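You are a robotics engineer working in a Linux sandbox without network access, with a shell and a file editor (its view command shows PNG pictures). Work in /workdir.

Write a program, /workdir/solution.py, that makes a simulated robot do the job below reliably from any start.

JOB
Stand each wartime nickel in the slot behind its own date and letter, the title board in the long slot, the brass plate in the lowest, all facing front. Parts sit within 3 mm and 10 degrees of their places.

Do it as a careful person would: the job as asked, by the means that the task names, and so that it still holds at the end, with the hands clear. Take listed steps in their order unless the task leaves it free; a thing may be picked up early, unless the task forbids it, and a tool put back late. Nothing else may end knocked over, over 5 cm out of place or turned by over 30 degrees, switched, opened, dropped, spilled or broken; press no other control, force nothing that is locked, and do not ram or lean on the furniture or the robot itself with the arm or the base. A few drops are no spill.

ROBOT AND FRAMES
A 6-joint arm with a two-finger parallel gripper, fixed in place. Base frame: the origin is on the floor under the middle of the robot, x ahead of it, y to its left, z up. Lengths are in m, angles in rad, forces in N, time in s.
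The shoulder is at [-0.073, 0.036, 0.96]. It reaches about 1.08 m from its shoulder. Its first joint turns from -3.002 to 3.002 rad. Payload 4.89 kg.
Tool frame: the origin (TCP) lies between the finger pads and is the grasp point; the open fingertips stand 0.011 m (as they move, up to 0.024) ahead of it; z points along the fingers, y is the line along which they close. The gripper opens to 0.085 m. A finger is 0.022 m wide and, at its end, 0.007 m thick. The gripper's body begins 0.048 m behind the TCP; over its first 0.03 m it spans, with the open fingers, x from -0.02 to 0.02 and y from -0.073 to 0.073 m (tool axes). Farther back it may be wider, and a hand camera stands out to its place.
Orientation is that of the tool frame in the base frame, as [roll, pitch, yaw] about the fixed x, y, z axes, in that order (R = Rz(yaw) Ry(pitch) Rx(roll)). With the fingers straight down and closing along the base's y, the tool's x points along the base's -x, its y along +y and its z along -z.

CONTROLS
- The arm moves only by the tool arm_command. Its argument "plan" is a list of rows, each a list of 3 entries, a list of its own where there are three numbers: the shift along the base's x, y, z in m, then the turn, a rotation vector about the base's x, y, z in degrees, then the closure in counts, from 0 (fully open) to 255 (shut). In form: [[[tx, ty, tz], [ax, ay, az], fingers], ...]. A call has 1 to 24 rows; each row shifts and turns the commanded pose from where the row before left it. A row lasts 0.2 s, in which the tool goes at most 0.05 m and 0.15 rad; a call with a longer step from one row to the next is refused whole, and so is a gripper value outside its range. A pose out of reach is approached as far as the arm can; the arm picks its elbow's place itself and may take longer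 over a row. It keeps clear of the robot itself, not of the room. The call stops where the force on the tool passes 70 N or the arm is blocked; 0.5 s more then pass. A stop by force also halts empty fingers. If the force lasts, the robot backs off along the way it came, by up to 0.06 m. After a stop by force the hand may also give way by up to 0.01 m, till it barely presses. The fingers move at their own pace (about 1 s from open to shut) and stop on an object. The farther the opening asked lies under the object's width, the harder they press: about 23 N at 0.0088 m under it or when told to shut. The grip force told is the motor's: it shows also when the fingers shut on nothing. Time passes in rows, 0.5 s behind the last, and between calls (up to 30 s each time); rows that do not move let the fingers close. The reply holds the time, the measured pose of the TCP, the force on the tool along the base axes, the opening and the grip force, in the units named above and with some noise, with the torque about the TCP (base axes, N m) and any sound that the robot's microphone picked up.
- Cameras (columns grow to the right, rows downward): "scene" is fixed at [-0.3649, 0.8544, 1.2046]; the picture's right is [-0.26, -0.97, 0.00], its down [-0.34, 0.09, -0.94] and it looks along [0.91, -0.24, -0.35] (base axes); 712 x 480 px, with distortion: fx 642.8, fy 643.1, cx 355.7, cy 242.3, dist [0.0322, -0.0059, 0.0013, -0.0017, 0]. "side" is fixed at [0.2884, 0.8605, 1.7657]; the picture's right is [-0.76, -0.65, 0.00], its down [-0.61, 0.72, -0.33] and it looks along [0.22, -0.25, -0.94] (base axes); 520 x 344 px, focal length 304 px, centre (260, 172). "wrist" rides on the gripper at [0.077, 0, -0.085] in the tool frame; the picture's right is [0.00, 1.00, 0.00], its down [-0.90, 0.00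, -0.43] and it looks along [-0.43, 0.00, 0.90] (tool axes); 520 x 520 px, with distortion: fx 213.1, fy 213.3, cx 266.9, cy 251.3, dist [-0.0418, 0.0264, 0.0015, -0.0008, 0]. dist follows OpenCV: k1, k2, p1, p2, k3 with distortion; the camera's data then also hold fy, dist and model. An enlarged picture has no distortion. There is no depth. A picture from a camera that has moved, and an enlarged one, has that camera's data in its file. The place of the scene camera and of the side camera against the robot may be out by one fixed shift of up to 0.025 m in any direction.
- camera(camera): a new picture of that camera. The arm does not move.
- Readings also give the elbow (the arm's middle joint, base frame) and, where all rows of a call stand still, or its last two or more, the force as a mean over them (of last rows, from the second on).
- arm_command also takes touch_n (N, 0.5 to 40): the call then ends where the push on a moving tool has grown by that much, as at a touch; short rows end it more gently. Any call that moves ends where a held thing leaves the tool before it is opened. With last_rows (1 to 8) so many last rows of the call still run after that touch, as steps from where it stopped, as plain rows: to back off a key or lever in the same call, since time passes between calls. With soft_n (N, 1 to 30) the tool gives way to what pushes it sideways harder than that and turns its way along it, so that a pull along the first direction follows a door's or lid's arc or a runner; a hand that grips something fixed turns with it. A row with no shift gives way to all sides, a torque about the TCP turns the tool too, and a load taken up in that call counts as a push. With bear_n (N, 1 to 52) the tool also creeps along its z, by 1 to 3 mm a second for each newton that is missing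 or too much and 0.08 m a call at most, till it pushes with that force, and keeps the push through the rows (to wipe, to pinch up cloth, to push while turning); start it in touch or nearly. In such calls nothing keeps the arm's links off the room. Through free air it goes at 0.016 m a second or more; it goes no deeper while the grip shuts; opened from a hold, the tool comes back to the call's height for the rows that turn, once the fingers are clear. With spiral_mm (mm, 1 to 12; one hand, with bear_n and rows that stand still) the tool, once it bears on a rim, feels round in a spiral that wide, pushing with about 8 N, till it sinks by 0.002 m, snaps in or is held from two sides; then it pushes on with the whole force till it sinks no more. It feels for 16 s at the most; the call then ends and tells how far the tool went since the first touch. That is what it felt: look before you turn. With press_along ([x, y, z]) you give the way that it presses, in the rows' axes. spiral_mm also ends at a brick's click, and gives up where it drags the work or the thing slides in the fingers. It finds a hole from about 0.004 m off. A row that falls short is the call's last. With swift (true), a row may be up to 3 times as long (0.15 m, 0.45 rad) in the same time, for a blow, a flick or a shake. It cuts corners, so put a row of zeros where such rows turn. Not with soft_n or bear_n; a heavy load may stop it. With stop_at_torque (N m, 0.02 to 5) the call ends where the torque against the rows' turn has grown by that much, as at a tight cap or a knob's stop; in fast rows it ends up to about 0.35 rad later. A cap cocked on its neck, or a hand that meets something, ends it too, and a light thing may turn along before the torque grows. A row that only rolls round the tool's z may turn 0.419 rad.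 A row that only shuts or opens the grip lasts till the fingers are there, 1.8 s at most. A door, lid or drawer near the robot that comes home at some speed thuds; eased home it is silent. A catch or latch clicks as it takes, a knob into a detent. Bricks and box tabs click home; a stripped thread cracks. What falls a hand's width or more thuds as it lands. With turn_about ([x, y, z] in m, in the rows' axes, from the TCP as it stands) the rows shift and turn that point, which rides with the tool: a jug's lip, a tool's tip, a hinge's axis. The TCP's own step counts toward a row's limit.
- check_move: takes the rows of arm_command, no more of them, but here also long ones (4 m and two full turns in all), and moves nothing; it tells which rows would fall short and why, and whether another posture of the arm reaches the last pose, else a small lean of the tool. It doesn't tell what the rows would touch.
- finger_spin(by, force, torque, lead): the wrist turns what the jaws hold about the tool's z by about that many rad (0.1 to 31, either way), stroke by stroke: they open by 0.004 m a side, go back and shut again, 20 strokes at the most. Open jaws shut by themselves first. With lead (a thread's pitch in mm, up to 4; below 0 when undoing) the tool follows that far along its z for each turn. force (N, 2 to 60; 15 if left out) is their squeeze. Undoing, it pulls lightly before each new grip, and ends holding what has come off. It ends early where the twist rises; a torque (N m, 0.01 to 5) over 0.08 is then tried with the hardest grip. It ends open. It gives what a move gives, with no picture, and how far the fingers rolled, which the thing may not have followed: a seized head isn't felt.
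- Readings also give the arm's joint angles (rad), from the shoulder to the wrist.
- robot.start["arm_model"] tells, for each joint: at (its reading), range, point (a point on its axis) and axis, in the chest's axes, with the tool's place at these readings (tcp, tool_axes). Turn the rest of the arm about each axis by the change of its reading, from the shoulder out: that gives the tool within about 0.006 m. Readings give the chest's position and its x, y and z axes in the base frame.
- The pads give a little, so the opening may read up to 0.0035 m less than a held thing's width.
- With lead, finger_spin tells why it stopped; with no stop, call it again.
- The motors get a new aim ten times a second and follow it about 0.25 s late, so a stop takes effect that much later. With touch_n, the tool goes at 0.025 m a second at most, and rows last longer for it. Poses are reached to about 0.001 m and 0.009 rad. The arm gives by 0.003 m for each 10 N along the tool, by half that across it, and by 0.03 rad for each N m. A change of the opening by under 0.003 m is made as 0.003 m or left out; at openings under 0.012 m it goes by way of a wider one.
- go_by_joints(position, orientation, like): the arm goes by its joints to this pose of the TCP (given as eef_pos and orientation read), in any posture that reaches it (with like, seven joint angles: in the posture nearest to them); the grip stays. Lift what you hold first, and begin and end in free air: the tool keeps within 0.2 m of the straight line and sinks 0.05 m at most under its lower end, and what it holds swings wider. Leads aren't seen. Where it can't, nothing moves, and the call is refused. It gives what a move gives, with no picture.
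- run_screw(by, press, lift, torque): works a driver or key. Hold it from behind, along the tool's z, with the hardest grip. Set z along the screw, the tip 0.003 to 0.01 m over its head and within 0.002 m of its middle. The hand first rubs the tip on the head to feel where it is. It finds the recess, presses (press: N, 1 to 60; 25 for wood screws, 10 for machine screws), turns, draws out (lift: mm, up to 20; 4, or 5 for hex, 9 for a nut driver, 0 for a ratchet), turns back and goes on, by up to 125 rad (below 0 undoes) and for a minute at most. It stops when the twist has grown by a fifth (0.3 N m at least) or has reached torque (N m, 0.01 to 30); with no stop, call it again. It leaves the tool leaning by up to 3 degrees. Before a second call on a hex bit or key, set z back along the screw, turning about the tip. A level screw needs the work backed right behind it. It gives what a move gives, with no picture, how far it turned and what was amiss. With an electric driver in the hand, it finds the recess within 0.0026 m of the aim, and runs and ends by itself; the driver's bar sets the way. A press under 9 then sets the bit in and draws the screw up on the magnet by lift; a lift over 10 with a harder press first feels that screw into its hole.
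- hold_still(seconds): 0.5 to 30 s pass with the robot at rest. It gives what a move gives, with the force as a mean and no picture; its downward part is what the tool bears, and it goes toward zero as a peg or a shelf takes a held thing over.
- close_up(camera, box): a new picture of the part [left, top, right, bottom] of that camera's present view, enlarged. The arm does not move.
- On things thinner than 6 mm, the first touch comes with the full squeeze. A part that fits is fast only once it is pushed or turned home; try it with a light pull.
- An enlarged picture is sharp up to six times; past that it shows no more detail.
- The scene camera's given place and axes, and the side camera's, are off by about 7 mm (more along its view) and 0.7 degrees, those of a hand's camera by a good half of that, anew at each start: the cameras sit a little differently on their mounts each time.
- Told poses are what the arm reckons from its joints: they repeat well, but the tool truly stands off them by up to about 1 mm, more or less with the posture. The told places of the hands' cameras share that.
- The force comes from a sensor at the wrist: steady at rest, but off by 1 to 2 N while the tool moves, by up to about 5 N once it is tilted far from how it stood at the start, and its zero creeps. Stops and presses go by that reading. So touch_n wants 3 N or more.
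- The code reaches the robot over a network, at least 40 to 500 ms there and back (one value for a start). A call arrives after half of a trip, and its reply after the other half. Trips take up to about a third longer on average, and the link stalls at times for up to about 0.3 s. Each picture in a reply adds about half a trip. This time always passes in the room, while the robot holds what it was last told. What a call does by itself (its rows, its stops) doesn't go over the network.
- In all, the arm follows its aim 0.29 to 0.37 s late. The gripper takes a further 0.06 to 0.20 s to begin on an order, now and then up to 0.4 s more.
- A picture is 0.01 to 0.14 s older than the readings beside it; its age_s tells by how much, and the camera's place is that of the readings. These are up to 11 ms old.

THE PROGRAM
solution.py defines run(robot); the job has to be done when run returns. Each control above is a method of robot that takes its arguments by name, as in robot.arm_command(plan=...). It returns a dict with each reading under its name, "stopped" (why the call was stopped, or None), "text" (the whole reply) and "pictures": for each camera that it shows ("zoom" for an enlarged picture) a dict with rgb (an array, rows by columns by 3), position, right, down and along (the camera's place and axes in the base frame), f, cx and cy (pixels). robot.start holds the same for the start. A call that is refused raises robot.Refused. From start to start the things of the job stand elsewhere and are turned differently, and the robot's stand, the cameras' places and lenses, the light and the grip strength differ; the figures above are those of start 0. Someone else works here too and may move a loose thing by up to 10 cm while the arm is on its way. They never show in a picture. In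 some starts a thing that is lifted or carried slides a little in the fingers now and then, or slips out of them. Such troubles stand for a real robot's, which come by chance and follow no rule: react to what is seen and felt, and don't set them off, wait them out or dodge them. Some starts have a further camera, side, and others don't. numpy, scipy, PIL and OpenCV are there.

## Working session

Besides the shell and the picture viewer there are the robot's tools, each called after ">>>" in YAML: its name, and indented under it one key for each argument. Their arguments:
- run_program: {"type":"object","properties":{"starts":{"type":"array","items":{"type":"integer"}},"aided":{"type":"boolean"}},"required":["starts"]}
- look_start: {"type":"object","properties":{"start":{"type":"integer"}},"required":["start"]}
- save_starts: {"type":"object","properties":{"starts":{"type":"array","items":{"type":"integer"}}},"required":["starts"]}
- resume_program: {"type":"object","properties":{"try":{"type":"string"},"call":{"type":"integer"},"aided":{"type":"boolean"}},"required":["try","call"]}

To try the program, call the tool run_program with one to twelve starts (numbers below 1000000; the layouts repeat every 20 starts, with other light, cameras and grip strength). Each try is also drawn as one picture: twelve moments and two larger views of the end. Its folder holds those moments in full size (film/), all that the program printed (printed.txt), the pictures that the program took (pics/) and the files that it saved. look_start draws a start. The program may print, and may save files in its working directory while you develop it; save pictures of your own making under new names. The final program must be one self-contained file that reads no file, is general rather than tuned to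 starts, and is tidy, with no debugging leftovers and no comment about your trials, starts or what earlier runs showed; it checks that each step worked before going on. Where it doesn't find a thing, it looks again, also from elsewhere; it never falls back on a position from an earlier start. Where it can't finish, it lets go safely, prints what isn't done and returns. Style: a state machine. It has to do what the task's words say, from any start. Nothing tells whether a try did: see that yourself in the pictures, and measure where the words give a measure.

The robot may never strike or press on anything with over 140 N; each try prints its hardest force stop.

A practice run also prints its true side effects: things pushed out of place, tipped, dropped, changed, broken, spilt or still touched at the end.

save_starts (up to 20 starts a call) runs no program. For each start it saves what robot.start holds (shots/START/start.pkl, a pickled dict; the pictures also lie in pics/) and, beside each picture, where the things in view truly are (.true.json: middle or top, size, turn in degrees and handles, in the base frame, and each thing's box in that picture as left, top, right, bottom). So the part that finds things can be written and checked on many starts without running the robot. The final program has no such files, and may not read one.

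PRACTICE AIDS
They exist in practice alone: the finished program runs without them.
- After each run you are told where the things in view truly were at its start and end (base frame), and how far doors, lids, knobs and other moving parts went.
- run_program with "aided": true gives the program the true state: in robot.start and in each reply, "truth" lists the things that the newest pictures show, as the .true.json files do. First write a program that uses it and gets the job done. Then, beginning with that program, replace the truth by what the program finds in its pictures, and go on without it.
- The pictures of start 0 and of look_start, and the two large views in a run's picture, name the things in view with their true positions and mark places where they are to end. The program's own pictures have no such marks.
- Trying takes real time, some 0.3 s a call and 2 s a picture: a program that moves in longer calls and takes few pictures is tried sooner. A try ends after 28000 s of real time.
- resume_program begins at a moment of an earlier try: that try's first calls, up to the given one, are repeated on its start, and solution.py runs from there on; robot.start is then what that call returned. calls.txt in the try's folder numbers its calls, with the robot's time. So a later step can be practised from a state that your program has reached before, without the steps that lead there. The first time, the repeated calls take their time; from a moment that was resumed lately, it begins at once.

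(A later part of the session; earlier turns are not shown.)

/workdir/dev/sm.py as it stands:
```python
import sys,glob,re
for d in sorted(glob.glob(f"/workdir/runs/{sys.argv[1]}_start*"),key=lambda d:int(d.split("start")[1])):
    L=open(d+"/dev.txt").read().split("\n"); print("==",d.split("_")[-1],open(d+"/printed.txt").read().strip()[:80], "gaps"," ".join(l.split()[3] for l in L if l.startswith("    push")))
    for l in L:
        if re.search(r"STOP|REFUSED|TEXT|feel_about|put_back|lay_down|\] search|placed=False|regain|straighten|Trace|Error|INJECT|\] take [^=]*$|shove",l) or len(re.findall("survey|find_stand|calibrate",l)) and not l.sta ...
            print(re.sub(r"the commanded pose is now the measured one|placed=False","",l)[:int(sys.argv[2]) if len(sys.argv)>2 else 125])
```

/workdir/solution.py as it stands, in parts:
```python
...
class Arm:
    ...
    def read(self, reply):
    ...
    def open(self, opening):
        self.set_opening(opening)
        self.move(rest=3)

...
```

```bash
cd /workdir && python3 dev/sm.py 018 130 > /tmp/sm018.txt; grep -n "== start" /tmp/sm018.txt; awk '/== start66/,/== start70/' /tmp/sm018.txt | cut -c1-130 | head -70
```

```text
1:== start60 Traceback (most recent call last):
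34:== start61 All parts stand in their slots. gaps -1.0 -0.4 -0.6 -0.3 4.6 6.8 5.8 -0.5 -0.3 -0.4 -0.4 -0.3 7.1 7.2 7.3 7.1 7.3 -0.6
45:== start62 All parts stand in their slots. gaps 0.0 -1.1 -0.3 -0.1 -0.6 -0.1 -0.1 -0.3 0.3 -0.1 -0.0 -0.7 0.5 -0.2
59:== start63 Not done: title board gaps 0.5 7.4 7.2 7.9 7.3 7.4 -1.4 1.0 0.4 0.7 1.0 0.5 0.2 0.6 0.8 0.3 -1.0
108:== start64 Not done: title board gaps -0.4 -0.4 -0.6 -0.3 2.2 -0.2 -0.3 4.0 -0.0 -0.4 3.7 2.5 8.3 8.5 24.8 6.8 -0.2 -0.9 -0.2 0.5 1.0
206:== start66 Traceback (most recent call last):
321:== start70 Traceback (most recent call last):
359:== start71 Not done: title board, brass plate gaps -1.1 0.9 0.6 -1.3 -0.6 0.5 0.7 -0.6 0.3 0.4 0.6
432:== start74 Not done: title board gaps -0.4 -0.2 -0.1 -0.1 7.2 7.1 9.2 7.8 8.4 8.1 7.8 8.2 9.0 9.0 9.0 6.9 6.7 9.1 -0.2 -1.0 -0.1 -0.1 0.0 -0.1 -0.0 0.0 8.1 7.9 7.7 7.6 7.9 -0.2
494:== start76 All parts stand in their slots. gaps -0.6 -0.6 2.8 -0.3 2.5 -0.3 -0.6 -0.2 -0.7 -0.8
502:== start78 All parts stand in their slots. gaps -0.9 0.0 -0.4 -0.7 -0.6 -0.7 -0.4 0.1 -0.3 -0.9 6.4 6.2 8.3 6.7 8.2 6.7 7.1 7.6 8.5 8.7 8.3 -1.2 14.1 14.1 12.2 12.0 11.5 11.9 11.4 11.6 -39.1 -1.0 -0.5 -2.7 7.7 7.9 2.9 3.0 3.1 -3.4
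554:== start79 Not done: 1942 P gaps 2.4 3.0 2.6 -0.5 -0.6 5.5 -0.3 2.0 -0.5 3.1 -0.1
== start66 Traceback (most recent call last):
  File "<frozen runpy>", line 203, in _run_mo gaps 0.4 -0.1 6.1 5.8 -0.0 0.8 0.7 7.3 7.4 16.1 7.4 10.0 12.9 17.1 14.2 6.7 0.3 4.1 
[221-233 t615 c0.1] feel_about 1943 D 
[272-290 t752 c0.2] feel_about 1943 S 
   STOP 336 sight_slot stopped in row 18: the held thing left the tool;  [444.8 738.8 961.1] [-0.5, -1.1, -0.1]
   TEXT 336 heard: thud
    noted 1944 D  seen2 at[389.1 760.6 804.5] up0.01 err[ 0.2 -2.5  2.5] yaw-0.2 tilt1/0
[336-361 t928 c3.6] search 1944 D 
    INJECT drop 1944 S insert [ 59.7  26.2 204.1]
    noted 1944 S  seen0 at[683.2 422.  783.3] up0.20 err[-203.1   51.7  -36.1] yaw-78.5 tilt13/8
[405-482 t1257 c13.2] search 1944 S 
[482-490 t1278 c0.1] take 1944 S 
    noted 1944 S  seen0 at[683.5 422.9 781.1] up0.19 err[-46.4  43.9 202.8] yaw26.0 tilt93/8
[490-500 t1302 c1.6] search 1944 S 
[500-511 t1329 c0.1] take 1944 S 
    noted 1944 S  seen0 at[683.1 422.7 783.7] up0.20 err[200.9  46.7  48.4] yaw99.6 tilt169/8
[511-540 t1388 c4.5] search 1944 S 
[540-548 t1416 c1.1] take 1944 S 
    noted 1944 S  seen0 at[683.  422.7 780.7] up0.15 err[  49.3   44.8 -202. ] yaw-151.3 tilt87/8
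[548-560 t1443 c1.5] search 1944 S 
[560-575 t1482 c1.0] take 1944 S 
    noted 1944 S  seen0 at[683.4 422.6 782. ] up0.19 err[-202.7   43.6  -47.2] yaw-81.0 tilt11/8
[575-585 t1507 c1.4] search 1944 S 
[585-594 t1529 c0.1] take 1944 S 
    noted 1944 S  seen0 at[1037.4  415.9  765.6] up-1.00 err[406.4 -76.5 -50.5] yaw110.2 tilt92/1
[594-709 t1816 c20.7] search 1944 S 
[709-718 t1840 c0.9] take 1944 S 
    noted 1944 S  seen0 at[1044.5  423.4  764.9] up-1.00 err[405.2 -90.9 -48. ] yaw112.3 tilt90/1
[718-726 t1852 c1.6] search 1944 S 
[726-738 t1884 c1.0] take 1944 S 
    noted 1944 S  seen0 at[1061.8  442.8  764.5] up-1.00 err[404.3 -92.3 -74.8] yaw112.0 tilt91/1
[738-746 t1900 c1.6] search 1944 S 
    INJECT drop title board insert [-18.   56.5 214.7]
    noted title board  seen12 at[577.4 772.8 803.4] up0.88 err[ 0.4 -1.7 -2.1] yaw-0.3 tilt93/93
[759-777 t1989 c4.6] search title board 
[791-800 t2058 c0.0] lay_down title board 
    noted title board  seen10 at[692.1 423.2 781.6] up1.00 err[-0.9 -1.6 -2. ] yaw-0.2 tilt91/90
[800-809 t2084 c2.4] search title board 
    noted title board  seen3 [-3.7  0.3 38. ] [-127.3    0.1 -127.1] err[ 0.9  0.1 -2.1] yaw-13.1 tilt91/91
    noted title board  seen6 [-3.5  0.5 38.2] [-127.3    0.1 -127.2] err[ 1.2  0.1 -2. ] yaw-11.1 tilt91/91
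[870-884 t2286 c0.1] feel_about title board 
   TEXT 902 heard: thud
    INJECT drop brass plate sight_slot [  92.3 -154.6  207.8]
    noted brass plate  seen0 at[453.4 830.7 771. ] up-1.00 err[0.6 1.1 0.7] yaw0.5 tilt93/90
[902-910 t2345 c2.2] search brass plate 
[920-927 t2402 c0.0] lay_down brass plate 
    noted brass plate  seen0 at[692.4 421.1 778.9] up-1.00 err[-0.4 -0.1 -0.4] yaw0.5 tilt89/90
[927-936 t2426 c2.2] search brass plate 
[946-953 t2483 c0.0] lay_down brass plate 
    noted brass plate  seen2 at[767.4 373.3 782.8] up0.01 err[ 0.9 -1.1  0.8] yaw0.5 tilt1/0
[953-961 t2498 c3.4] search brass plate 
[983-983 t2566 c0.0] shove 1944 S to [1061.8  442.8  764.5]
    noted 1944 S  seen0 at[1063.7  442.6  765.2] up-1.00 err[ 80.3 -86.2 403.7] yaw-158.4 tilt90/7
[983-991 t2586 c2.1] search 1944 S 
[991-991 t2586 c0.1] shove 1944 S to [1063.7  442.6  765.2]
    noted 1944 S  seen0 at[1061.2  442.5  765.3] up-1.00 err[399.6 -80.2 -95.2] yaw109.7 tilt88/7
[991-1001 t2619 c1.9] search 1944 S 
[1001-1001 t2619 c0.0] shove 1944 S to [1061.2  442.5  765.3]
    noted 1944 S  seen0 at[1061.4  442.6  764.5] up-1.00 err[405.  -83.6 -65.8] yaw112.9 tilt94/7
[1001-1010 t2646 c2.1] search 1944 S 
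[1010-1010 t2646 c0.0] shove 1944 S to [1061.4  442.6  764.5]
    noted 1944 S  seen0 at[1064.6  443.2  764. ] up-0.99 err[  75.3 -112.6  398.8] yaw-158.6 tilt87/7
[1010-1021 t2686 c2.0] search 1944 S 
    noted 1942 S  seen1 at[642.1 737.1 814.9] up0.08 err[ 1.9 -3.7  6.5] yaw-0.1 tilt5/7
    noted 1942 S  seen1 at[643.8 736.6 810.5] up0.13 err[ 0.5 -2.3  2.2] yaw-0.2 tilt8/7
    noted 1942 S  seen2 at[644.  736.5 810.1] up0.14 err[ 0.2 -2.1  1.8] yaw-0.1 tilt8/7
    noted 1943 P  seen1 at[587.2 711.2 813.8] up0.08 err[-0.9 -3.8  6.5] yaw0.3 tilt5/7
    noted 1943 P  seen1 at[586.7 710.6 810.6] up0.14 err[-0.  -3.4  3.2] yaw0.4 tilt8/7
    noted 1943 P  seen2 at[587.1 709.7 808.5] up0.15 err[ 0.1 -2.1  1.2] yaw0.1 tilt9/7
    noted 1944 P  seen1 [1.8 0.2 5. ] [-2.7 -1.8 -0.4] err[ 1.6 -4.   5.8] yaw-0.2 tilt3/7
```

```bash
cd /workdir && cat src/c_arm.py src/d_plan.py
```

```text
# ---------------------------------------------------------------- the arm

FULL_OPENING = 85.3 * MM
HALF_FINGER = 11 * MM
LINK_RADIUS = 50 * MM
ROLL_LIMIT = 2.98
LEAST_SPARE = 3 * MM
ROOMY = 5 * MM
GIVE = 0.56 * MM    # how far the commanded pose runs ahead of the tool for each newton borne
DOWNWARD = pose(rotation=np.diag([1.0, -1.0, -1.0]))
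CAMERA = pose([0.077, 0, -0.085], [[0, -0.9036, -0.4283], [1, 0, 0], [0, -0.4283, 0.9036]])


class Slipped(Exception):
    """The held part has left the fingers."""


def tool_pose(position, yaw, tilt=(0, 0, 0)):
    """Fingers down with the camera toward yaw, then tipped by the rotation vector tilt."""
    return pose(position) @ turn(tilt) @ turn(UP * yaw) @ DOWNWARD


def yaw_and_tilt(tool):
    axis = np.cross(-UP, tool[:3, 2])
    sine = np.linalg.norm(axis)
    tilt = axis / max(sine, 1e-9) * math.atan2(sine, -tool[2, 2])
    return bearing(turn(-tilt)[:3, :3] @ tool[:3, 0]), tilt


def fingertip(opening):
    """How far the fingertips stand ahead of the TCP at that opening."""
    return math.sqrt(0.0575 ** 2 - (opening / 2 - 0.0057) ** 2) - 0.033


@functools.cache
def hand_points(opening):
    """Points on the outside of the hand, in the tool frame."""
    tip, half = fingertip(opening) / MM, opening / 2 / MM
    outer = [(11, half + 6.5, tip), (11, half + 12.5, tip - 7), (11, half + 12.5, tip - 39),
             (14, half + 28, tip - 44), (14, half + 32.5, tip - 51),
             (14, 62 + 0.16 * half, -65 - 0.5 * half)]
    pad = [(11, half, tip), (11, half, tip - 37.5)]
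    links = [(20, half + 12, tip - 44), (20, 20, -80), (37.5, 20, -100)]
    palm = [(20, 15, -48), (20, 0, -48), (37.5, 0, -100)]
    lines = ((outer, (2, 6, 3, 2, 5)), (pad, (7,)), (links, (5, 3)), (palm, (2, 6)))
    sections = np.vstack([np.linspace(start, end, count, endpoint=False) for line, counts in lines
                          for start, end, count in zip(line, line[1:], counts)])
    points = [sections * [x, y, 1] for x in np.linspace(-1, 1, 5) for y in (-1, 1)]
    points += [lattice([32, 26, 32], 3) + [82, 0, -98], lattice([24, 36, 40], 3) + [-42, 0, -100]]
    return np.vstack(points) * MM


def clearances(points, boxes, radius=0.0):
    """How far each set of balls keeps outside the boxes (frame, size), up to ROOMY."""
    flat = np.ascontiguousarray(points.reshape(-1, 3).T, np.float32)
    low, high = flat.min(axis=1, initial=9), flat.max(axis=1, initial=-9)
    least = np.full(flat.shape[1], ROOMY, np.float32)
    for frame, size in boxes:
        half = size / 2 + radius
        extent = np.abs(frame[:3, :3]) @ half + ROOMY
        if (frame[:3, 3] > low - extent).all() and (frame[:3, 3] < high + extent).all():
            near = np.flatnonzero(flat[2] < np.float32(frame[2, 3] + extent[2]))
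            back = inverse(frame).astype(np.float32)
            local = back[:3, :3] @ flat.take(near, axis=1) + back[:3, 3:]
            beyond = (np.abs(local) - np.float32(half)[:, None]).max(axis=0)
            least[near] = np.minimum(least[near], beyond)
    return least.reshape(points.shape[:-1]).min(axis=-1)


class Arm:
    """Moves the tool in rows and keeps track of the commanded and the measured pose."""

    def __init__(self, robot):
        self.robot = robot
        model = robot.start["arm_model"]
        points, axes = np.array(model["point"]), np.array(model["axis"])
        self.base = np.array(robot.start["chest position"]) + points[0]
        self.length = sum(np.linalg.norm(np.cross(b - a, axes[1]))
                          for a, b in ((points[1], points[3]), (points[3], points[4])))
        self.offset = (points[6] - points[0]) @ axes[1]
        self.wrist = abs((points[6] - points[5]) @ axes[5])
        self.hand = (model["tcp"] - points[5]) @ axes[6]
        self.closure = 0
        self.held_width = None
        self.unloaded = 0.0
        self.read(robot.start)
        self.aim = self.tool

    def read(self, reply):
        self.tool = pose(reply["eef_pos"],
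                         Rotation.from_euler("xyz", reply["orientation"]).as_matrix())
        self.opening = reply["grip_width"]
        self.load = reply["force"][2] - self.unloaded
        self.stopped = reply.get("stopped")
        if self.held_width is not None and self.opening < self.held_width - 1.5 * MM:
            self.held_width, self.aim = None, self.tool
            raise Slipped

    def wrist_at(self, tools):
        """The wrist's centre, the first joint's angle, its heading and the wrist link's way."""
        fingers = tools[..., :3, 2]
        centre = tools[..., :3, 3] - self.hand * fingers
        x, y = centre[..., 0] - self.base[0], centre[..., 1] - self.base[1]
        swing = np.arctan2(y, x) - np.arcsin(np.minimum(1, self.offset / np.hypot(x, y)))
        radial = np.stack([np.cos(swing), np.sin(swing), 0 * swing], axis=-1)
        link = UP * (fingers * radial).sum(axis=-1, keepdims=True) - radial * fingers[..., 2:]
        return centre, swing, radial, link / (np.linalg.norm(link, axis=-1, keepdims=True) + 1e-9)

    def posture(self, tools):
        """The reach to spare, the first joint's angle and the last joint's at each tool pose."""
        centre, swing, radial, link = self.wrist_at(tools)
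        joint = centre - self.wrist * link - self.base
        spare = self.length - np.hypot((joint * radial).sum(axis=-1), joint[..., 2])
        across, along = ((link * tools[..., :3, axis]).sum(axis=-1) for axis in (1, 0))
        return spare, swing, np.arctan2(across, -along)

    def spare(self, tools):
        """The reach to spare at each tool pose; below zero where the arm cannot take it."""
        spare, _, roll = self.posture(tools)
        return np.where((np.abs(roll) < ROLL_LIMIT) & (spare < 0.5), spare, -1.0)

    def links(self, tools):
        """Points along the middle of the hand's body, the wrist and the forearm's end."""
        centre, _, radial, link = self.wrist_at(tools)
        joint = centre - self.wrist * link
        forearm = joint - self.offset * np.cross(UP, radial)
        chain = [tools[..., :3, 3] - 0.135 * tools[..., :3, 2], centre, joint, forearm,
                 0.7 * forearm + 0.3 * self.base]
        return np.concatenate([np.linspace(start, end, 4, axis=-2)
                               for start, end in zip(chain, chain[1:])], axis=-2)

    def outward(self, point):
        return heading(bearing(point - self.base))

    def radius(self, frame):
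        return math.hypot(*(frame[:2, 3] - self.base[:2]))

    def drawn_in(self, tool, spare=LEAST_SPARE):
        """The pose, moved toward the robot as far as it takes to reach it."""
        for _ in range(20):
            lack = spare - self.posture(tool)[0]
            if lack < 0.1 * MM:
                break
            tool = shifted(tool, -lack * self.outward(tool[:3, 3]))
        return tool

    def path(self, start, goal, step):
        """Poses from start to goal, turning the way round that the wrist allows."""
        (yaw, tilt), (goal_yaw, goal_tilt) = yaw_and_tilt(start), yaw_and_tilt(goal)
        (_, swing, roll), (_, goal_swing, goal_roll) = self.posture(start), self.posture(goal)
        sweep = goal_yaw - yaw
        sweep += math.tau * round((goal_swing - swing - goal_roll + roll - sweep) / math.tau)
        count = math.ceil(max(distance(start, goal) / step, 1,
                              (abs(sweep) + np.linalg.norm(goal_tilt - tilt)) / 0.135))
        return [tool_pose(start[:3, 3] + (goal - start)[:3, 3] * share,
                          yaw + sweep * share, tilt + (goal_tilt - tilt) * share)
                for share in np.arange(1, count + 1) / count]

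    def move(self, *goals, step=0.04, rest=2, touch=None):
        """Goes through the goals and rests for some rows. Tells whether it got there."""
        poses = [self.aim]
        for start, goal in zip((self.aim, *goals), goals):
            for tool in map(self.drawn_in, self.path(start, goal, step)):
                poses += self.path(poses[-1], tool, 0.048)
        poses += [poses[-1]] * rest
        options = {"touch_n": touch} if touch else {}
        for first in range(0, len(poses) - 1, 24):
            stretch = poses[first:first + 25]
            rows = [[(b - a)[:3, 3].tolist(), np.degrees(turn_between(a, b)).tolist(), self.closure]
                    for a, b in zip(stretch, stretch[1:])]
            self.read(self.robot.arm_command(plan=rows, **options))
            self.aim = stretch[-1]
            if (self.stopped or distance(self.aim, self.tool) > 6 * MM
                    or angle_between(self.aim, self.tool) > 3 * DEG):
                self.aim = self.tool
                return False
        if rest and (distance(self.aim, self.tool) > 2 * MM
                     or angle_between(self.aim, self.tool) > 1 * DEG):
            self.aim = self.tool
        return True

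    def tare(self):
        """Takes the present force reading, with the tool in free air, for no load."""
        self.unloaded, self.load = self.unloaded + self.load, 0.0

    def press(self, force, soft=True):
        """Presses straight down with that force; if soft, it gives way to the sides."""
        rows = [[[0, 0, 0], [0, 0, 0], self.closure]] * 12
        options = {"soft_n": 1} if soft else {}
        for _ in range(3):
            self.read(self.robot.arm_command(plan=rows, bear_n=max(force + self.unloaded, 1),
                                             press_along=[0, 0, -1], **options))
            self.aim = shifted(self.tool, -UP * GIVE * max(self.load, 0))
            if self.load > 0.65 * force:
                break

    def set_opening(self, opening):
        self.held_width = None
        self.closure = int(np.clip(round(255 * (1 - opening / FULL_OPENING)), 0, 255))

    def open(self, opening):
        self.set_opening(opening)
        self.move(rest=3)

    def grip(self, width):
        """Shuts the fingers. Tells whether they hold something of that width."""
        self.open(width - 12 * MM)
        if abs(self.opening - width) < 2.5 * MM:
            self.held_width = self.opening
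        return self.held_width is not None

    def settle(self, goal, point):
        """Trims the commanded pose until this point of the tool stands where the goal puts it."""
        for _ in range(4):
            error = carry(goal, point) - carry(self.tool, point)
            if np.linalg.norm(error[:2]) < 0.35 * MM and abs(error[2]) < 0.8 * MM:
                break
            if not self.move(shifted(self.aim, np.clip(0.85 * error, -2 * MM, 2 * MM)), rest=1):
                break


class Eye:
    """The hand camera: where to hold it, and its pictures."""

    def __init__(self, arm):
        self.arm = arm
        self.mount = np.zeros(6)
        picture = arm.robot.start["pictures"]["wrist"]
        self.focal, self.centre = picture["f"], np.array([picture["cx"], picture["cy"]])
        self.width = picture["rgb"].shape[0]

    def pixels(self, tool, points):
        local = carry(inverse(nudged(tool @ CAMERA, self.mount)), points)
        return self.centre + self.focal * local[:, :2] / np.maximum(local[:, 2:], 1 * MM)

    def look(self, points):
        """A picture enlarged around the points."""
        pixels = np.clip(self.pixels(self.arm.tool, points), 0, self.width)
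        side = np.clip(1.06 * np.ptp(pixels, axis=0).max() + 6, self.width / 6, self.width)
        low = np.clip((pixels.min(0) + pixels.max(0) - side) / 2, 0, self.width - side)
        box = [int(value) for value in (*low, *(low + side))]
        reply = self.arm.robot.close_up(camera="wrist", box=box)
        return View(reply["pictures"]["zoom"], self.mount)

    def vantage(self, place, points, like):
        """A tool pose near like in its turn, the camera near place and the points in clear view."""
        tilt = np.cross(self.arm.outward(place), UP)
        turns = [like] + [tool_pose(place, yaw * DEG, tilt * lean * DEG)
                          for yaw in range(0, 360, 20) for lean in (0, 15, 30)]
        best, least = self.arm.aim, math.inf
        for tool in turns:
            wanted = pose(place - tool[:3, :3] @ CAMERA[:3, 3], tool[:3, :3])
            tool = self.arm.drawn_in(wanted, 10 * MM)
            pixels = self.pixels(tool, points)
            hidden = np.maximum(np.maximum([20, 20] - pixels, pixels - [500, 268]), 0).max()
            cost = hidden / 10 + distance(tool, wanted) / 0.02 + angle_between(tool, like)
            if self.arm.spare(tool) > 0 and cost < least:
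                best, least = tool, cost
        return best


# ---------------------------------------------------------------- planning a grasp

STEEPEST = 61 * DEG
HOVER = 12 * MM
REGRASP_COST = 8
TILTS = np.arange(-6, 7) * 7.5 * DEG


class Grasp:
    """A way to hold a part: the tool's pose in the part's frame and the openings used.

    slack is the room left between part and fingers on the way in, and give a shift of the
    hand that is allowed for where the fingertips go right down to what the part lies on.
    """

    def __init__(self, tip, width, by_faces, cost, slack, give=np.zeros(3)):
        self.width, self.by_faces, self.cost, self.give = width, by_faces, cost, give
        self.force = 12 if cost < 6 else 7
        self.tool = tip @ pose([0, 0, -fingertip(width)])
        self.wide, self.narrow = width + slack * MM, width + 6.3 * MM
        self.tight = self.narrow > FULL_OPENING

    def points(self, opening):
        """The hand in the part's frame: open, shut, and open on its way in."""
        points = hand_points(opening)
        return carry(self.tool, np.vstack([points, hand_points(self.width)[::3],
                                           points[::2] - [0, 0, 20 * MM]])) + self.give

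    def ways_in(self, frame):
        """The tool's poses from beside the part to where the fingers shut.

        Where they barely span a lying part, one finger pushes it along while the other swings
        down past its far edge.
        """
        goal = frame @ self.tool
        if not self.tight:
            return [goal]
        across = goal[:3, 1] * (1 if goal[2, 1] > 0 else -1)
        axis = np.cross(across, frame[:3, 1] * np.sign(frame[2, 1]))
        hinge = pose(frame[:3, 3] - across * self.width / 2)
        return [shifted(hinge @ turn(axis * roll * DEG) @ inverse(hinge) @ goal, across * push * MM)
                for push, roll in zip((-5, *np.linspace(2, 8, 10)), (9, *np.linspace(9, 0, 10)))]


def from_above(point, yaw, tilt, overlap):
    """The fingertips' pose when they overlap a top edge at that point by so much."""
    return tool_pose(point - UP * overlap / 2, yaw, tilt) @ pose([0, 0, overlap / 2])


def grasps_of(kind):
    """All the grasps of a kind of part, whichever of its edges is uppermost."""
    for spin, roll in itertools.product(QUARTER_TURNS, HALF_TURNS):
        width, thickness, height = (np.abs(spin[:3, :3]) @ kind.size).round(4)
        top, overlap = UP * height / 2, 7 * MM if kind is PLATE else kind.overlap
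        for tilt, share in itertools.product(TILTS, (0, -0.15, 0.15, -0.3, 0.3)):
            tip = from_above(top + [share * width, 0, 0], 0, [0, tilt, 0], overlap)
            cost = 4 * (kind is PLATE) + 2 * abs(share)
            yield Grasp(spin @ tip @ roll, thickness, True, cost, 10)
        for tilt in TILTS[1:-1] if width < FULL_OPENING - 10 * MM else []:
            tip = from_above(top, math.pi / 2, [tilt, 0, 0], kind.overlap)
            yield Grasp(spin @ tip @ roll, width, False, 4 * (kind is not PLATE), 14)
        # A part that lies is pinched by its edges with one corner of the fingertips.
        shares = [] if width > FULL_OPENING else [0] if kind is TITLE else [0.2, 0.38]
        tilts = np.array([30, 37.5, 45, 52.5, 60, 75, 90]) * DEG
        for tilt, side, share, under in itertools.product(tilts, (-1, 1), shares, (0, 4 * MM)):
            corner = [0, side * (thickness / 2 + under), share * height]
            tip = tool_pose(corner, math.pi / 2, [side * tilt, 0, 0])
            yield Grasp(spin @ tip @ pose([-side * HALF_FINGER, 0, 0]) @ roll, width, False,
                        (6 if under else 8) + 4 * share, 20 if kind is TITLE else 14,
                        carry(spin, [0, 0 if under else -side * 3 * MM, 0]))


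def pinches_of(kind):
    """Shallow grasps of the top edge, opened wide enough for a part that leans."""
    for tilt, yaw in itertools.product(TILTS, (0, math.pi)):
        tip = from_above(UP * kind.size[2] / 2, yaw, [0, tilt, 0], 10 * MM)
        yield Grasp(tip, kind.size[1], True, 0, 28)


def pushes_of(frame, edge, way, outward):
    """Poses of the shut hand behind that edge of a fallen part, for pushing it that way."""
    for quarter, tilt, rise in itertools.product(range(4), TILTS[6:11:2], (0, 3 * MM, 6 * MM)):
        tip = tool_pose(edge - way * 17 * MM + UP * rise, bearing(way) + quarter * math.pi / 2,
                        np.cross(outward, UP) * tilt)
        yield Grasp(inverse(frame) @ tip, 0, False, 0, 0)


def is_upright(frame):
    return abs(frame[2, 1]) < 0.05


def leaning(frame, kind, lean):
    """The part leant in its slot."""
    pivot = pose(frame[:3, 3] + UP * (kind.slot_depth - kind.height(frame)) / 2)
    return pivot @ turn(np.cross(frame[:3, 1], UP) * lean) @ inverse(pivot) @ frame


class Planner:
    """Chooses among some grasps of one kind of part."""

    def __init__(self, arm, kind, grasps):
        self.arm, self.kind = arm, kind
        body = [(np.eye(4), kind.size)]
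        self.grasps = [g for g in grasps
                       if clearances(carry(g.tool, hand_points(g.wide)), body) > 3 * MM]
        self.tools = np.array([g.tool for g in self.grasps])
        self.by_faces = np.array([g.by_faces for g in self.grasps])
        self.cost = np.array([g.cost for g in self.grasps])
        self.taking = np.array([g.points(g.wide) for g in self.grasps], np.float32)
        self.leaving = np.array([g.points(g.narrow) for g in self.grasps], np.float32)

    def reach(self, frame):
        """For each grasp the cost of the arm's posture, and the part's frame leant to suit it."""
        arm, kind = self.arm, self.kind
        leans = np.array([0, -0.5, 0.5, -1, 1] if is_upright(frame) else [0]) * kind.lean
        frames = np.array([leaning(frame, kind, lean) for lean in leans])
        tools = frames[:, None] @ self.tools
        spare = np.min([arm.spare(tools), arm.spare(tools @ pose([0, 0, -kind.overlap - 8 * MM])),
                        arm.spare(shifted(tools, UP * (kind.slot_depth + HOVER))),
                        arm.spare(shifted(tools, UP * 55 * MM)) + 9 * MM], axis=0)
        tilt = np.arccos(np.clip(-tools[..., 2, 2], -1, 1))
        cost = (np.abs(leans[:, None]) / (0.6 * DEG) + np.maximum(14 * MM - spare, 0) / (4 * MM)
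                + tilt / (30 * DEG) + np.maximum(tilt - 45 * DEG, 0) / (10 * DEG)
                + np.maximum(np.abs(arm.posture(tools)[2]) - 2.8, 0) * 10)
        cost[(spare < LEAST_SPARE) | (tilt > STEEPEST)] = np.inf
        cost[1:, ~self.by_faces] = np.inf
        return cost.min(axis=0), frames[cost.argmin(axis=0)]

    def stance(self, frame, obstacles, taking, among=True):
        """For each grasp the cost of taking or leaving the part at that frame."""
        cost, frames = self.reach(frame)
        cost[~(np.isfinite(cost) & among)] = np.inf
        open_ones = np.flatnonzero(np.isfinite(cost))
        tools = frames[open_ones] @ self.tools[open_ones]
        points = carry(frames[open_ones].astype(np.float32),
                       (self.taking if taking else self.leaving)[open_ones])
        room = np.minimum(clearances(points, obstacles),
                          clearances(self.arm.links(tools), obstacles, LINK_RADIUS))
        cost[open_ones] += np.where(room > 1 * MM, (ROOMY - room) / (1.5 * MM), np.inf)
        if not taking:
            pads = tools[:, :3, 3] + 10 * MM * tools[:, :3, 2] - frame[:3, 3]
            cost[open_ones] += np.abs(pads @ np.cross(frame[:3, 1], UP)) * 4 / self.kind.size[0]
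        return cost

    def first_move(self, take, targets, obstacles):
        """The cheapest way to targets[0], where need be with new grasps at the other targets.

        take is the cost of each grasp at the start. Gives the whole cost, the first grasp and
        the number of the first target.
        """
        among = np.isfinite(take) | (len(targets) > 1)
        leave = np.array([self.stance(target, obstacles, False, among) for target in targets])
        left = np.r_[0, np.full(len(targets) - 1, np.inf)]
        if len(targets) > 1:
            retake = np.array([self.stance(target, obstacles, True) for target in targets[1:]])
            for _ in range(3):
                onward = (leave + left[:, None]).min(axis=0) + self.cost
                left[1:] = REGRASP_COST + (retake + onward).min(axis=1)
        total = take + self.cost + leave + left[:, None]
        target, grasp = np.unravel_index(total.argmin(), total.shape)
        return total.min(), self.grasps[grasp], target

    def leant(self, frame, grasp):
        return self.reach(frame)[1][self.grasps.index(grasp)]
```

```bash
cd /workdir && cat src/e_room.py src/zz_dev.py dev/inject3.py
```

```text
# ---------------------------------------------------------------- the room as known

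# How far a thing may be off its expected frame, along and about its own axes.
LOOSE = np.array([50 * MM, 50 * MM, 30 * MM, 0.5 * DEG, 0.5 * DEG, 10 * DEG])
ON_TABLE = np.array([50 * MM, 50 * MM, 0.7 * MM, 0.15 * DEG, 0.15 * DEG, 10 * DEG])
STANDING = np.array([20 * MM, 20 * MM, 0.25 * MM, 1 * DEG, 0.2 * DEG, 10 * DEG])
IN_SLOT = np.array([20 * MM, 0.3 * MM, 20 * MM, 1 * DEG, 10 * DEG, 0.5 * DEG])
ASLANT = np.array([20 * MM, 3 * MM, 20 * MM, 5 * DEG, 10 * DEG, 0.5 * DEG])
FREE = np.array([20 * MM, 20 * MM, 20 * MM, 15 * DEG, 15 * DEG, 15 * DEG])
LEANS = np.array([0, -8, 8]) * DEG
SEATED = np.array([2.4, 2.4, 3.2]) * MM
LEANING = np.array([3, 10, 4]) * MM


class Room:
    """Where the table, the stand and the parts are, as far as the pictures have shown."""

    def __init__(self, table):
        self.table = table
        self.stand = None
        self.labels = [label_print(k, None) for k in range(len(LABELS))]
        self.parts = [Part(date, HOLDER, holder_prints(date)) for date in DATES]
        self.parts += [Part("title board", TITLE, TITLE_PRINTS, LONG_SLOT),
                       Part("brass plate", PLATE, PLATE_PRINTS, LOWEST_SLOT)]
        self.named = {part.name: part for part in self.parts}

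    def fixtures(self):
        """The table, the stand, the trays and their rests, as boxes (frame, size)."""
        boxes = [(pose([0, 0, self.table - 0.05]), np.array([4, 4, 0.1]))]
        for front, top in STEPS if self.stand is not None else []:
            depth = STAND_SIZE[1] / 2 - front
            boxes.append((self.stand @ pose([0, front + depth / 2, top / 2]),
                          np.array([STAND_SIZE[0], depth, top])))
        for part in self.parts:
            if part.rest is not None:
                (width, thickness, height), rise = part.kind.size, part.kind.rest_height
                boxes.append((part.rest @ pose(UP * (rise - height) / 2),
                              np.array([width + 14 * MM, thickness + 10 * MM, rise])))
                if part.kind is not HOLDER:
                    boxes.append((self.tray_of(part), TRAY_SIZE))
        return boxes

    @staticmethod
    def tray_of(part):
        return part.rest @ pose(-BACK_REST - UP * (part.kind.size[2] + TRAY_SIZE[2]) / 2)

    def others(self, part=None, seated=False):
        """The other parts as boxes, where they are or else where they are to end."""
        return [(self.seat_of(other) if seated else other.pose, other.kind.size)
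                for other in self.parts if other is not part and other.pose is not None]

    def covered(self, part, frame, others):
        """Whether another part is in the way of this one at that frame or just above."""
        points = carry(frame, lattice(part.kind.size, 9))
        points = np.vstack([points + UP * rise * MM for rise in (0, 13, 30)])
        return clearances(points, others) < -2 * MM

    def seat_of(self, part):
        return self.stand @ part.seat

    def in_stand(self, frame):
        inside = np.abs(carry(inverse(self.stand), frame[:3, 3])[:2]) < STAND_SIZE[:2] / 2
        return inside.all() and is_upright(frame)

    def stopovers(self, part, others, near):
        """Frames at which to set a part down for a new grasp.

        It may stand in a free slot, stand on a tray behind an empty rest, or lie on that rest.
        """
        def nearest_free(frames, count):
            free = [frame for frame in frames if not self.covered(part, frame, others)]
            return sorted(free, key=lambda frame: np.linalg.norm(frame[:3, 3] - near))[:count]
        _, thickness, height = part.kind.size
        seats = [self.seat_of(other) for other in self.parts if other.kind is part.kind]
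        frames = [seat @ pose(UP * (part.kind.height(spin) - height) / 2) @ spin @ flip
                  for seat in [self.seat_of(part)] + nearest_free(seats, 1)
                  for spin in QUARTER_TURNS for flip in HALF_TURNS]
        rests = [other.rest @ pose(-UP * HOLDER.size[2] / 2) for other in self.parts
                 if other.kind is HOLDER and other.moved]
        behind = [rest @ pose([0, 33 * MM, height / 2]) for rest in rests if part.kind is not TITLE]
        frames += [frame @ flip for frame in nearest_free(behind, 2) for flip in HALF_TURNS]
        face_down = (part.last if part.pose is None else part.pose)[2, 1] > 0.5
        lying = shifted(turn([math.pi * (face_down - 0.5), 0, 0]),
                        UP * (HOLDER.rest_height + thickness / 2))
        return frames + [frame @ turn([0, eighth * 45 * DEG, 0])
                         for frame in nearest_free([rest @ lying for rest in rests], 2)
                         for eighth in range(8)]

    def landing_spots(self, part, phase):
        """Spots ever farther from the way between a part's rest and where it was last."""
        way = np.linspace(part.last[:3, 3], part.rest[:3, 3], 5)[[0, 4, 2, 1, 3]] * [1, 1, 0]
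        spots = [way[0]]
        for radius, turns, point in itertools.product((0, 0.125, 0.24), range(12), way):
            spot = point + radius * heading(phase + turns * 150 * DEG)
            if np.linalg.norm(spots - spot, axis=1).min() > (0.115 if radius else 0.07):
                spots.append(spot)
        return np.array(spots) + UP * (self.table + 0.025)

    def is_known(self, frame):
        return any(distance(frame, other) < 5 * MM for other, _ in self.others())

    def standing_height(self, kind):
        return self.table + TRAY_SIZE[2] + kind.size[2] / 2

    def spot_stand(self, view, level, spread):
        """The stand's frame and sightings in a view, wherever it is; or None."""
        found = [track([view], guess, self.labels, spread, 8 * MM, 4)
                 for guess in stand_guesses(view, level)[:3]]
        return max(filter(None, found), key=lambda fit: len(fit[1]), default=None)

    def note_stand(self, view, anywhere):
        """Updates the stand's frame, and that of the parts in it. Tells whether it was seen."""
        prior = shifted(self.stand, UP * (self.table - self.stand[2, 3]))
        found = (track([view], prior, self.labels, ON_TABLE, 5 * MM, 3)
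                 or anywhere and self.spot_stand(view, self.table, ON_TABLE))
        if not found or not self.labels_agree(view, *found):
            return False
        self.stand = found[0]
        for part in self.parts:
            if part.berth is not None:
                part.pose = self.stand @ part.berth
        return True

    def labels_agree(self, view, frame, sightings):
        """Whether the labels read as they should; a fit that is one slot off does not."""
        return np.mean([DATES[date_scores(view, frame, s.lettering).argmax()] == s.lettering.date
                        for s in sightings]) > 0.6

    def note_rest(self, part, frame):
        """Notes a part that stands on its tray. A tray that has moved takes its rests along."""
        half = UP * part.kind.size[2] / 2
        rest = upright(carry(frame, -half) + half, bearing(frame[:, 0]))
        if part.kind is not HOLDER and part.rest is not None and distance(part.rest, rest) > 4 * MM:
            tray = [(self.tray_of(part), TRAY_SIZE + UP)]
            for other in self.parts:
                if other.moved and clearances(other.rest[None, :3, 3], tray) < 0:
                    other.rest = rest @ inverse(part.rest) @ other.rest
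        part.pose, part.rest = frame, rest

    def note_resting(self, view, part):
        """Tells whether the view shows the part in its rest, where it may lean."""
        rest = shifted(part.rest, UP * (self.standing_height(part.kind) - part.rest[2, 3]))
        for lean in LEANS:
            found = track([view], leaning(rest, part.kind, lean), part.prints, STANDING, 6 * MM)
            if found and (part.kind is not HOLDER or read_holder(view, found[0]) == part.name):
                self.note_rest(part, found[0])
                return True
        return False

    def note_standing(self, view):
        """Notes each missing part that stands on a tray in this view."""
        wanted = {part.name: part for part in self.parts if part.pose is None and not part.moved}
        searches = [(HOLDER, holder_prints(None), None)] if set(wanted) & set(DATES) else []
        searches += [(p.kind, p.prints, p) for p in wanted.values() if p.kind is not HOLDER]
        for kind, prints, known in searches:
            for guess in standing_guesses(view, prints[0], self.standing_height(kind)):
                found = not self.is_known(guess) and track([view], guess, prints, STANDING, 6 * MM,
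                                                           min(len(prints), 2))
                part = found and (known or wanted.get(read_holder(view, found[0])))
                if part:
                    self.note_rest(part, found[0])
                    part.shade = shade_of(view, part.pose, kind)

    def note_part(self, part, frame, views):
        """Notes the part at that frame; or the holder that it turns out to be, by its date.

        The views are those that show its lettering.
        """
        if part.kind is HOLDER and views:
            view = max(views, key=lambda view: view.facing(frame @ FACE))
            other = self.named.get(read_holder(view, frame), part)
            if other is not part and not other.placed:
                part.mislay()
                other.mislay()
                part.last, part = other.last, other
        error = inverse(self.seat_of(part)) @ frame
        part.pose, part.moved, part.searches = frame, True, 0
        part.read = part.read or bool(views)
        part.placed = ((np.abs(error[:3, 3] + UP * MM) < SEATED).all()
                       and angle_between(error, np.eye(4)) < 7 * DEG
                       and (part.kind is PLATE or bool(views)))
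        part.leans = (not part.placed and part.kind is not PLATE and bool(views)
                      and (np.abs(error[:3, 3]) < LEANING).all() and error[0, 0] > math.cos(3 * DEG)
                      and error[2, 2] > 0)
        if part.placed:
            part.berth, part.pose = part.seat, self.seat_of(part)
        return part

    def note_slotted(self, views, part):
        """Tells whether the views show the part in the slot into which it was put."""
        for lean in LEANS:
            frame = leaning(self.stand @ part.berth, part.kind, lean)
            fits = [track(views, frame @ spin, part.marks, ASLANT if views[1:] else IN_SLOT, 8 * MM)
                    for spin in part.kind.spins]
            if any(fits):
                break
        frame, sightings = max(filter(None, fits), key=lambda fit: len(reading(fit[1])),
                               default=(None, []))
        if not reading(sightings):
            if len(sightings) < 2:
                return False
            if not part.read and max(view.facing(frame @ FACE) for view in views) > 0.43:
                frame = frame @ HALF_TURNS[1]
        part = self.note_part(part, frame, reading(sightings))
        part.berth = inverse(self.stand) @ part.pose
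        return True

    def by_lettering(self, views, part):
        """The frame of a part that is about upright, from its lettering in two views or more."""
        for view in views:
            guesses = [part.rest, self.seat_of(part)]
            guesses += standing_guesses(view, part.prints[0], self.standing_height(part.kind))
            for guess in guesses:
                if self.is_known(guess):
                    continue
                found = track([view], guess, part.prints, FREE, 10 * MM)
                found = found and track(views, found[0], part.prints, FREE, 6 * MM)
                read_in = set(reading(found[1])) if found and not self.is_known(found[0]) else ()
                if len(read_in) > 1 and (part.kind is not HOLDER
                                         or any(read_holder(seen, found[0]) for seen in read_in)):
                    return found[0], reading(found[1])
        return None

    def by_outline(self, views, part, near):
        """The frame of a part that lies or leans anyhow, and the views that show its lettering."""
        evidence = [Evidence(view, part, self.others(part)) for view in views]
        guesses = outline_guesses(evidence, part.kind, near)
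        guesses += [[part.rest], [part.rest @ HALF_TURNS[1]], [self.seat_of(part)]]
        frame, score = fit_outline(evidence, part.kind, guesses)
        tint = max(seen.tint(frame, Wireframe(part.kind)) for seen in evidence)
        frame, read_in = orient(views, part, frame)
        clear = score > (0.45 if part.kind is HOLDER else 0.6) and tint > 0
        if (clear or read_in) and not self.is_known(frame):
            return frame, read_in
        return None


# ======== DEV HOOK (not in final) ========
import pickle as _pk, traceback as _tb, time as _time
np.set_printoptions(precision=1, suppress=True, linewidth=200)
_T0 = _time.time(); _LOG = []; _F = open("dev.txt", "w") if __name__ != "solution" else None
def dbg(*a): print(*a, file=_F, flush=True)
class _Spy:
    def __init__(s, r): s.r = r; s.start = r.start; s.Refused = r.Refused; s.n = 0; s.truth = {}; s.last = r.start; s.job = None; s.state = ""; s.t = 0
    def __getattr__(s, name):
        def call(**kw):
            if s.n > 1300 or _time.time() - _T0 > 2400: raise SystemError("dev budget spent")
            try: rep = getattr(s.r, name)(**kw)
            except s.r.Refused as e: dbg("   REFUSED", s.n, str(e)[:300]); s.n += 1; raise
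            s.n += 1
            if "time" in rep: s.last = rep; s.t = rep["time"]
            if rep.get("stopped") and "as much as was asked" not in rep["stopped"]: dbg("   STOP", s.n, s.state, rep["stopped"][:110], np.array(rep["eef_pos"]) * 1000, rep["force"])
            for line in rep["text"].split("\n"):
                if any(k in line for k in ("sound", "heard", "short")): dbg("   TEXT", s.n, line[:160])
            if rep.get("pictures"):
                j = s.job; s.things = rep.get("truth"); r = j.room
                pic = dict(list(rep["pictures"].values())[0]); pic["rgb"] = cv2.imencode(".jpg", pic["rgb"], [1, 97])[1]
                _LOG.append(dict(n=s.n, pic=pic, state=s.state, tool=j.arm.tool, mount=j.eye.mount, stand=r.stand, table=r.table, part=j.part and j.part.name,
                                 parts={p.name: {k: getattr(p, k) for k in ("pose", "rest", "last", "berth", "shade", "moved", "placed", "mouth")} for p in r.parts},
                                 in_hand=j.in_hand, truth=rep.get("truth"), opening=j.arm.opening))
            return rep
        return call
def _near(spy, frame, key):
    T = [t for t in (getattr(spy, "things", None) or []) if key in t["name"]]
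    if not T or frame is None: return ""
    t = min(T, key=lambda t: np.linalg.norm(np.array(t["centre"]) - frame[:3, 3]))
    e = (frame[:3, 3] - t["centre"]) @ frame[:3, :3] * 1000
    return f"err{e} yaw{(bearing(frame[:, 0]) / DEG - t['yaw'] + 180) % 360 - 180:.1f} tilt{math.degrees(math.acos(min(1, frame[2, 2]))):.0f}/{t['tilt']}"
_KEY = lambda p: "holder" if p.kind is HOLDER else p.name
def run(robot):
    spy = _Spy(robot); job = Job(spy); spy.job = job; room = job.room
    push0 = job.push
    def push(goal, force, soft=True):
        gap = push0(goal, force, soft); d = inverse(job.target) @ job.arm.tool @ job.in_hand
        dbg(f"    push {force:.0f}N gap {gap * 1000:.1f} at{d[:3, 3] * 1000} rot{turn_between(np.eye(4), d) / DEG}", spy.last["force"], spy.last["moment"]); return gap
    job.push = push
    fo0 = fit_outline
    def fo(*a):
        F, sc = fo0(*a); dbg(f"    outline {sc:.2f} {F[:3, 3] * 1000}"); return F, sc
    globals()["fit_outline"] = fo
    np0 = room.note_part
    def npart(part, frame, views):
        q = np0(part, frame, views); d = inverse(room.seat_of(q)) @ frame
        dbg(f"    noted {q.name} placed={q.placed} seen{len(views)}", f"{d[:3, 3] * 1000} {turn_between(np.eye(4), d) / DEG}" if room.in_stand(frame) else f"at{frame[:3, 3] * 1000} up{-frame[2, 1]:.2f}", _near(spy, frame, _KEY(q))); return q
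    room.note_part = npart
    state = globals().get("_first", lambda j: j.find_stand)(job)
    try:
        for _ in range(500):
            if not state: break
            name = spy.state = state.__name__; t0 = _time.process_time(); n0 = spy.n
            state = job.step(state); p = job.part; extra = ""
            if name in ("calibrate",): extra = f"mount{job.eye.mount * 1000} table {room.table:.4f}"
            if name in ("calibrate", "sight_slot", "find_stand") and room.stand is not None: extra += " " + _near(spy, room.stand @ pose([0, 0, .035]), "stand") + f" {room.stand[:3, 3] * 1000} {bearing(room.stand[:, 0]) / DEG:.2f}"
            if name == "shove": extra = f"to {p.pose[:3, 3] * 1000}"
            if name == "inspect": extra = f"leads {np.median(job.leads, axis=0) * 1000}"
            if name == "survey": extra = "missing " + str([q.name for q in room.parts if q.pose is None and not q.placed])
            if name == "choose" and p: extra = p.name
            if name == "sight_part": extra = _near(spy, p.pose, _KEY(p))
            if name == "take" and job.in_hand is not None: g = job.grasp; extra = f"{'F' if g.by_faces else 'E' if g.force == 12 else 'C'} cost={g.cost:.1f} z={g.tool[:3, 2]} tilt={math.degrees(math.acos(min(1, -job.arm.tool[2, 2]))):.0f} spare={job.arm.posture(job.arm.tool)[0] * 1000:.0f} w={job.arm.opening}"
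            if name not in ("lift", "release", "choose") or state.__name__ not in ("sight_slot", "verify", "sight_part"):
                dbg(f"[{n0}-{spy.n} t{spy.t:.0f} c{_time.process_time() - t0:.1f}] {name} {p.name if p else ''} {extra}")
    except Exception:
        dbg(_tb.format_exc()); raise
    finally:
        _pk.dump(_LOG, open("log.pkl", "wb"))
def _first(job):
    room, arm, spy = job.room, job.arm, job.robot; real = spy.r.arm_command; st = dict(left=None, done=[])
    rng = np.random.default_rng(int(spy.start["pictures"]["scene"]["rgb"].astype(float).mean() * 1000)); victim = DATES[rng.integers(11)]
    lift0 = job.lift
    def lift():
        p = job.part; st["left"] = None
        again = p.kind is TITLE and st["done"].count(p.name) < 3 and job.source[2, 2] < -.5 and is_upright(p.last)and p.berth is None and distance(p.last, p.rest) < .01
        if again or p.name in ("brass plate", victim) and p.name not in st["done"]:
            st["done"].append(p.name); st["left"] = int(rng.integers(7, 40))
        return lift0()
    job.lift = lift
    def arm_command(**kw):
        if st["left"] is None or job.in_hand is None or spy.state not in ("lift", "sight_slot", "insert") or "bear_n" in kw: return spy.__getattr__("arm_command")(**kw)
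        rows = kw["plan"]; moving = [i for i, r in enumerate(rows) if np.abs(r[0]).sum() + np.abs(r[1]).sum() / 100 > .003]
        if st["left"] >= len(moving): st["left"] -= len(moving); return spy.__getattr__("arm_command")(**kw)
        k = moving[st["left"]]; st["left"] = None; c = max(arm.closure - 60, 0); k0 = max(k - 2, 0)
        rep = spy.__getattr__("arm_command")(plan=rows[:k0] + [[r[0], r[1], c] for r in rows[k0:k + 2]])
        arm.held_width = None; arm.closure = c; arm.read(rep); arm.aim = arm.tool
        dbg("    INJECT drop", job.part.name, spy.state, (inverse(room.stand) @ arm.tool)[:3, 3] * 1000); raise Slipped
    spy.arm_command = arm_command
    return job.find_stand
```

```bash
cd /workdir && cp -r src old/src_v6_shove && cp old/src_v5/*.py src/ && python3 build.py && python3 -c "import ast;ast.parse(open('solution.py').read())" && wc -l solution.py && grep -c "dbg\|DEV" solution.py; cat build.py
```

```text
1906 solution.py
0
import sys,glob,textwrap
dev=len(sys.argv)>1
src=''.join(open(f).read() for f in sorted(glob.glob('/workdir/src/*.py')) if dev or 'zz_' not in f)
src=src.replace('@SHEET@','\n'.join(textwrap.wrap(open('/workdir/dev/sheet.txt').read(),100)))
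if len(sys.argv)>2: src+='\n'+open(sys.argv[2]).read()
open('/workdir/solution.py','w').write(src)
```

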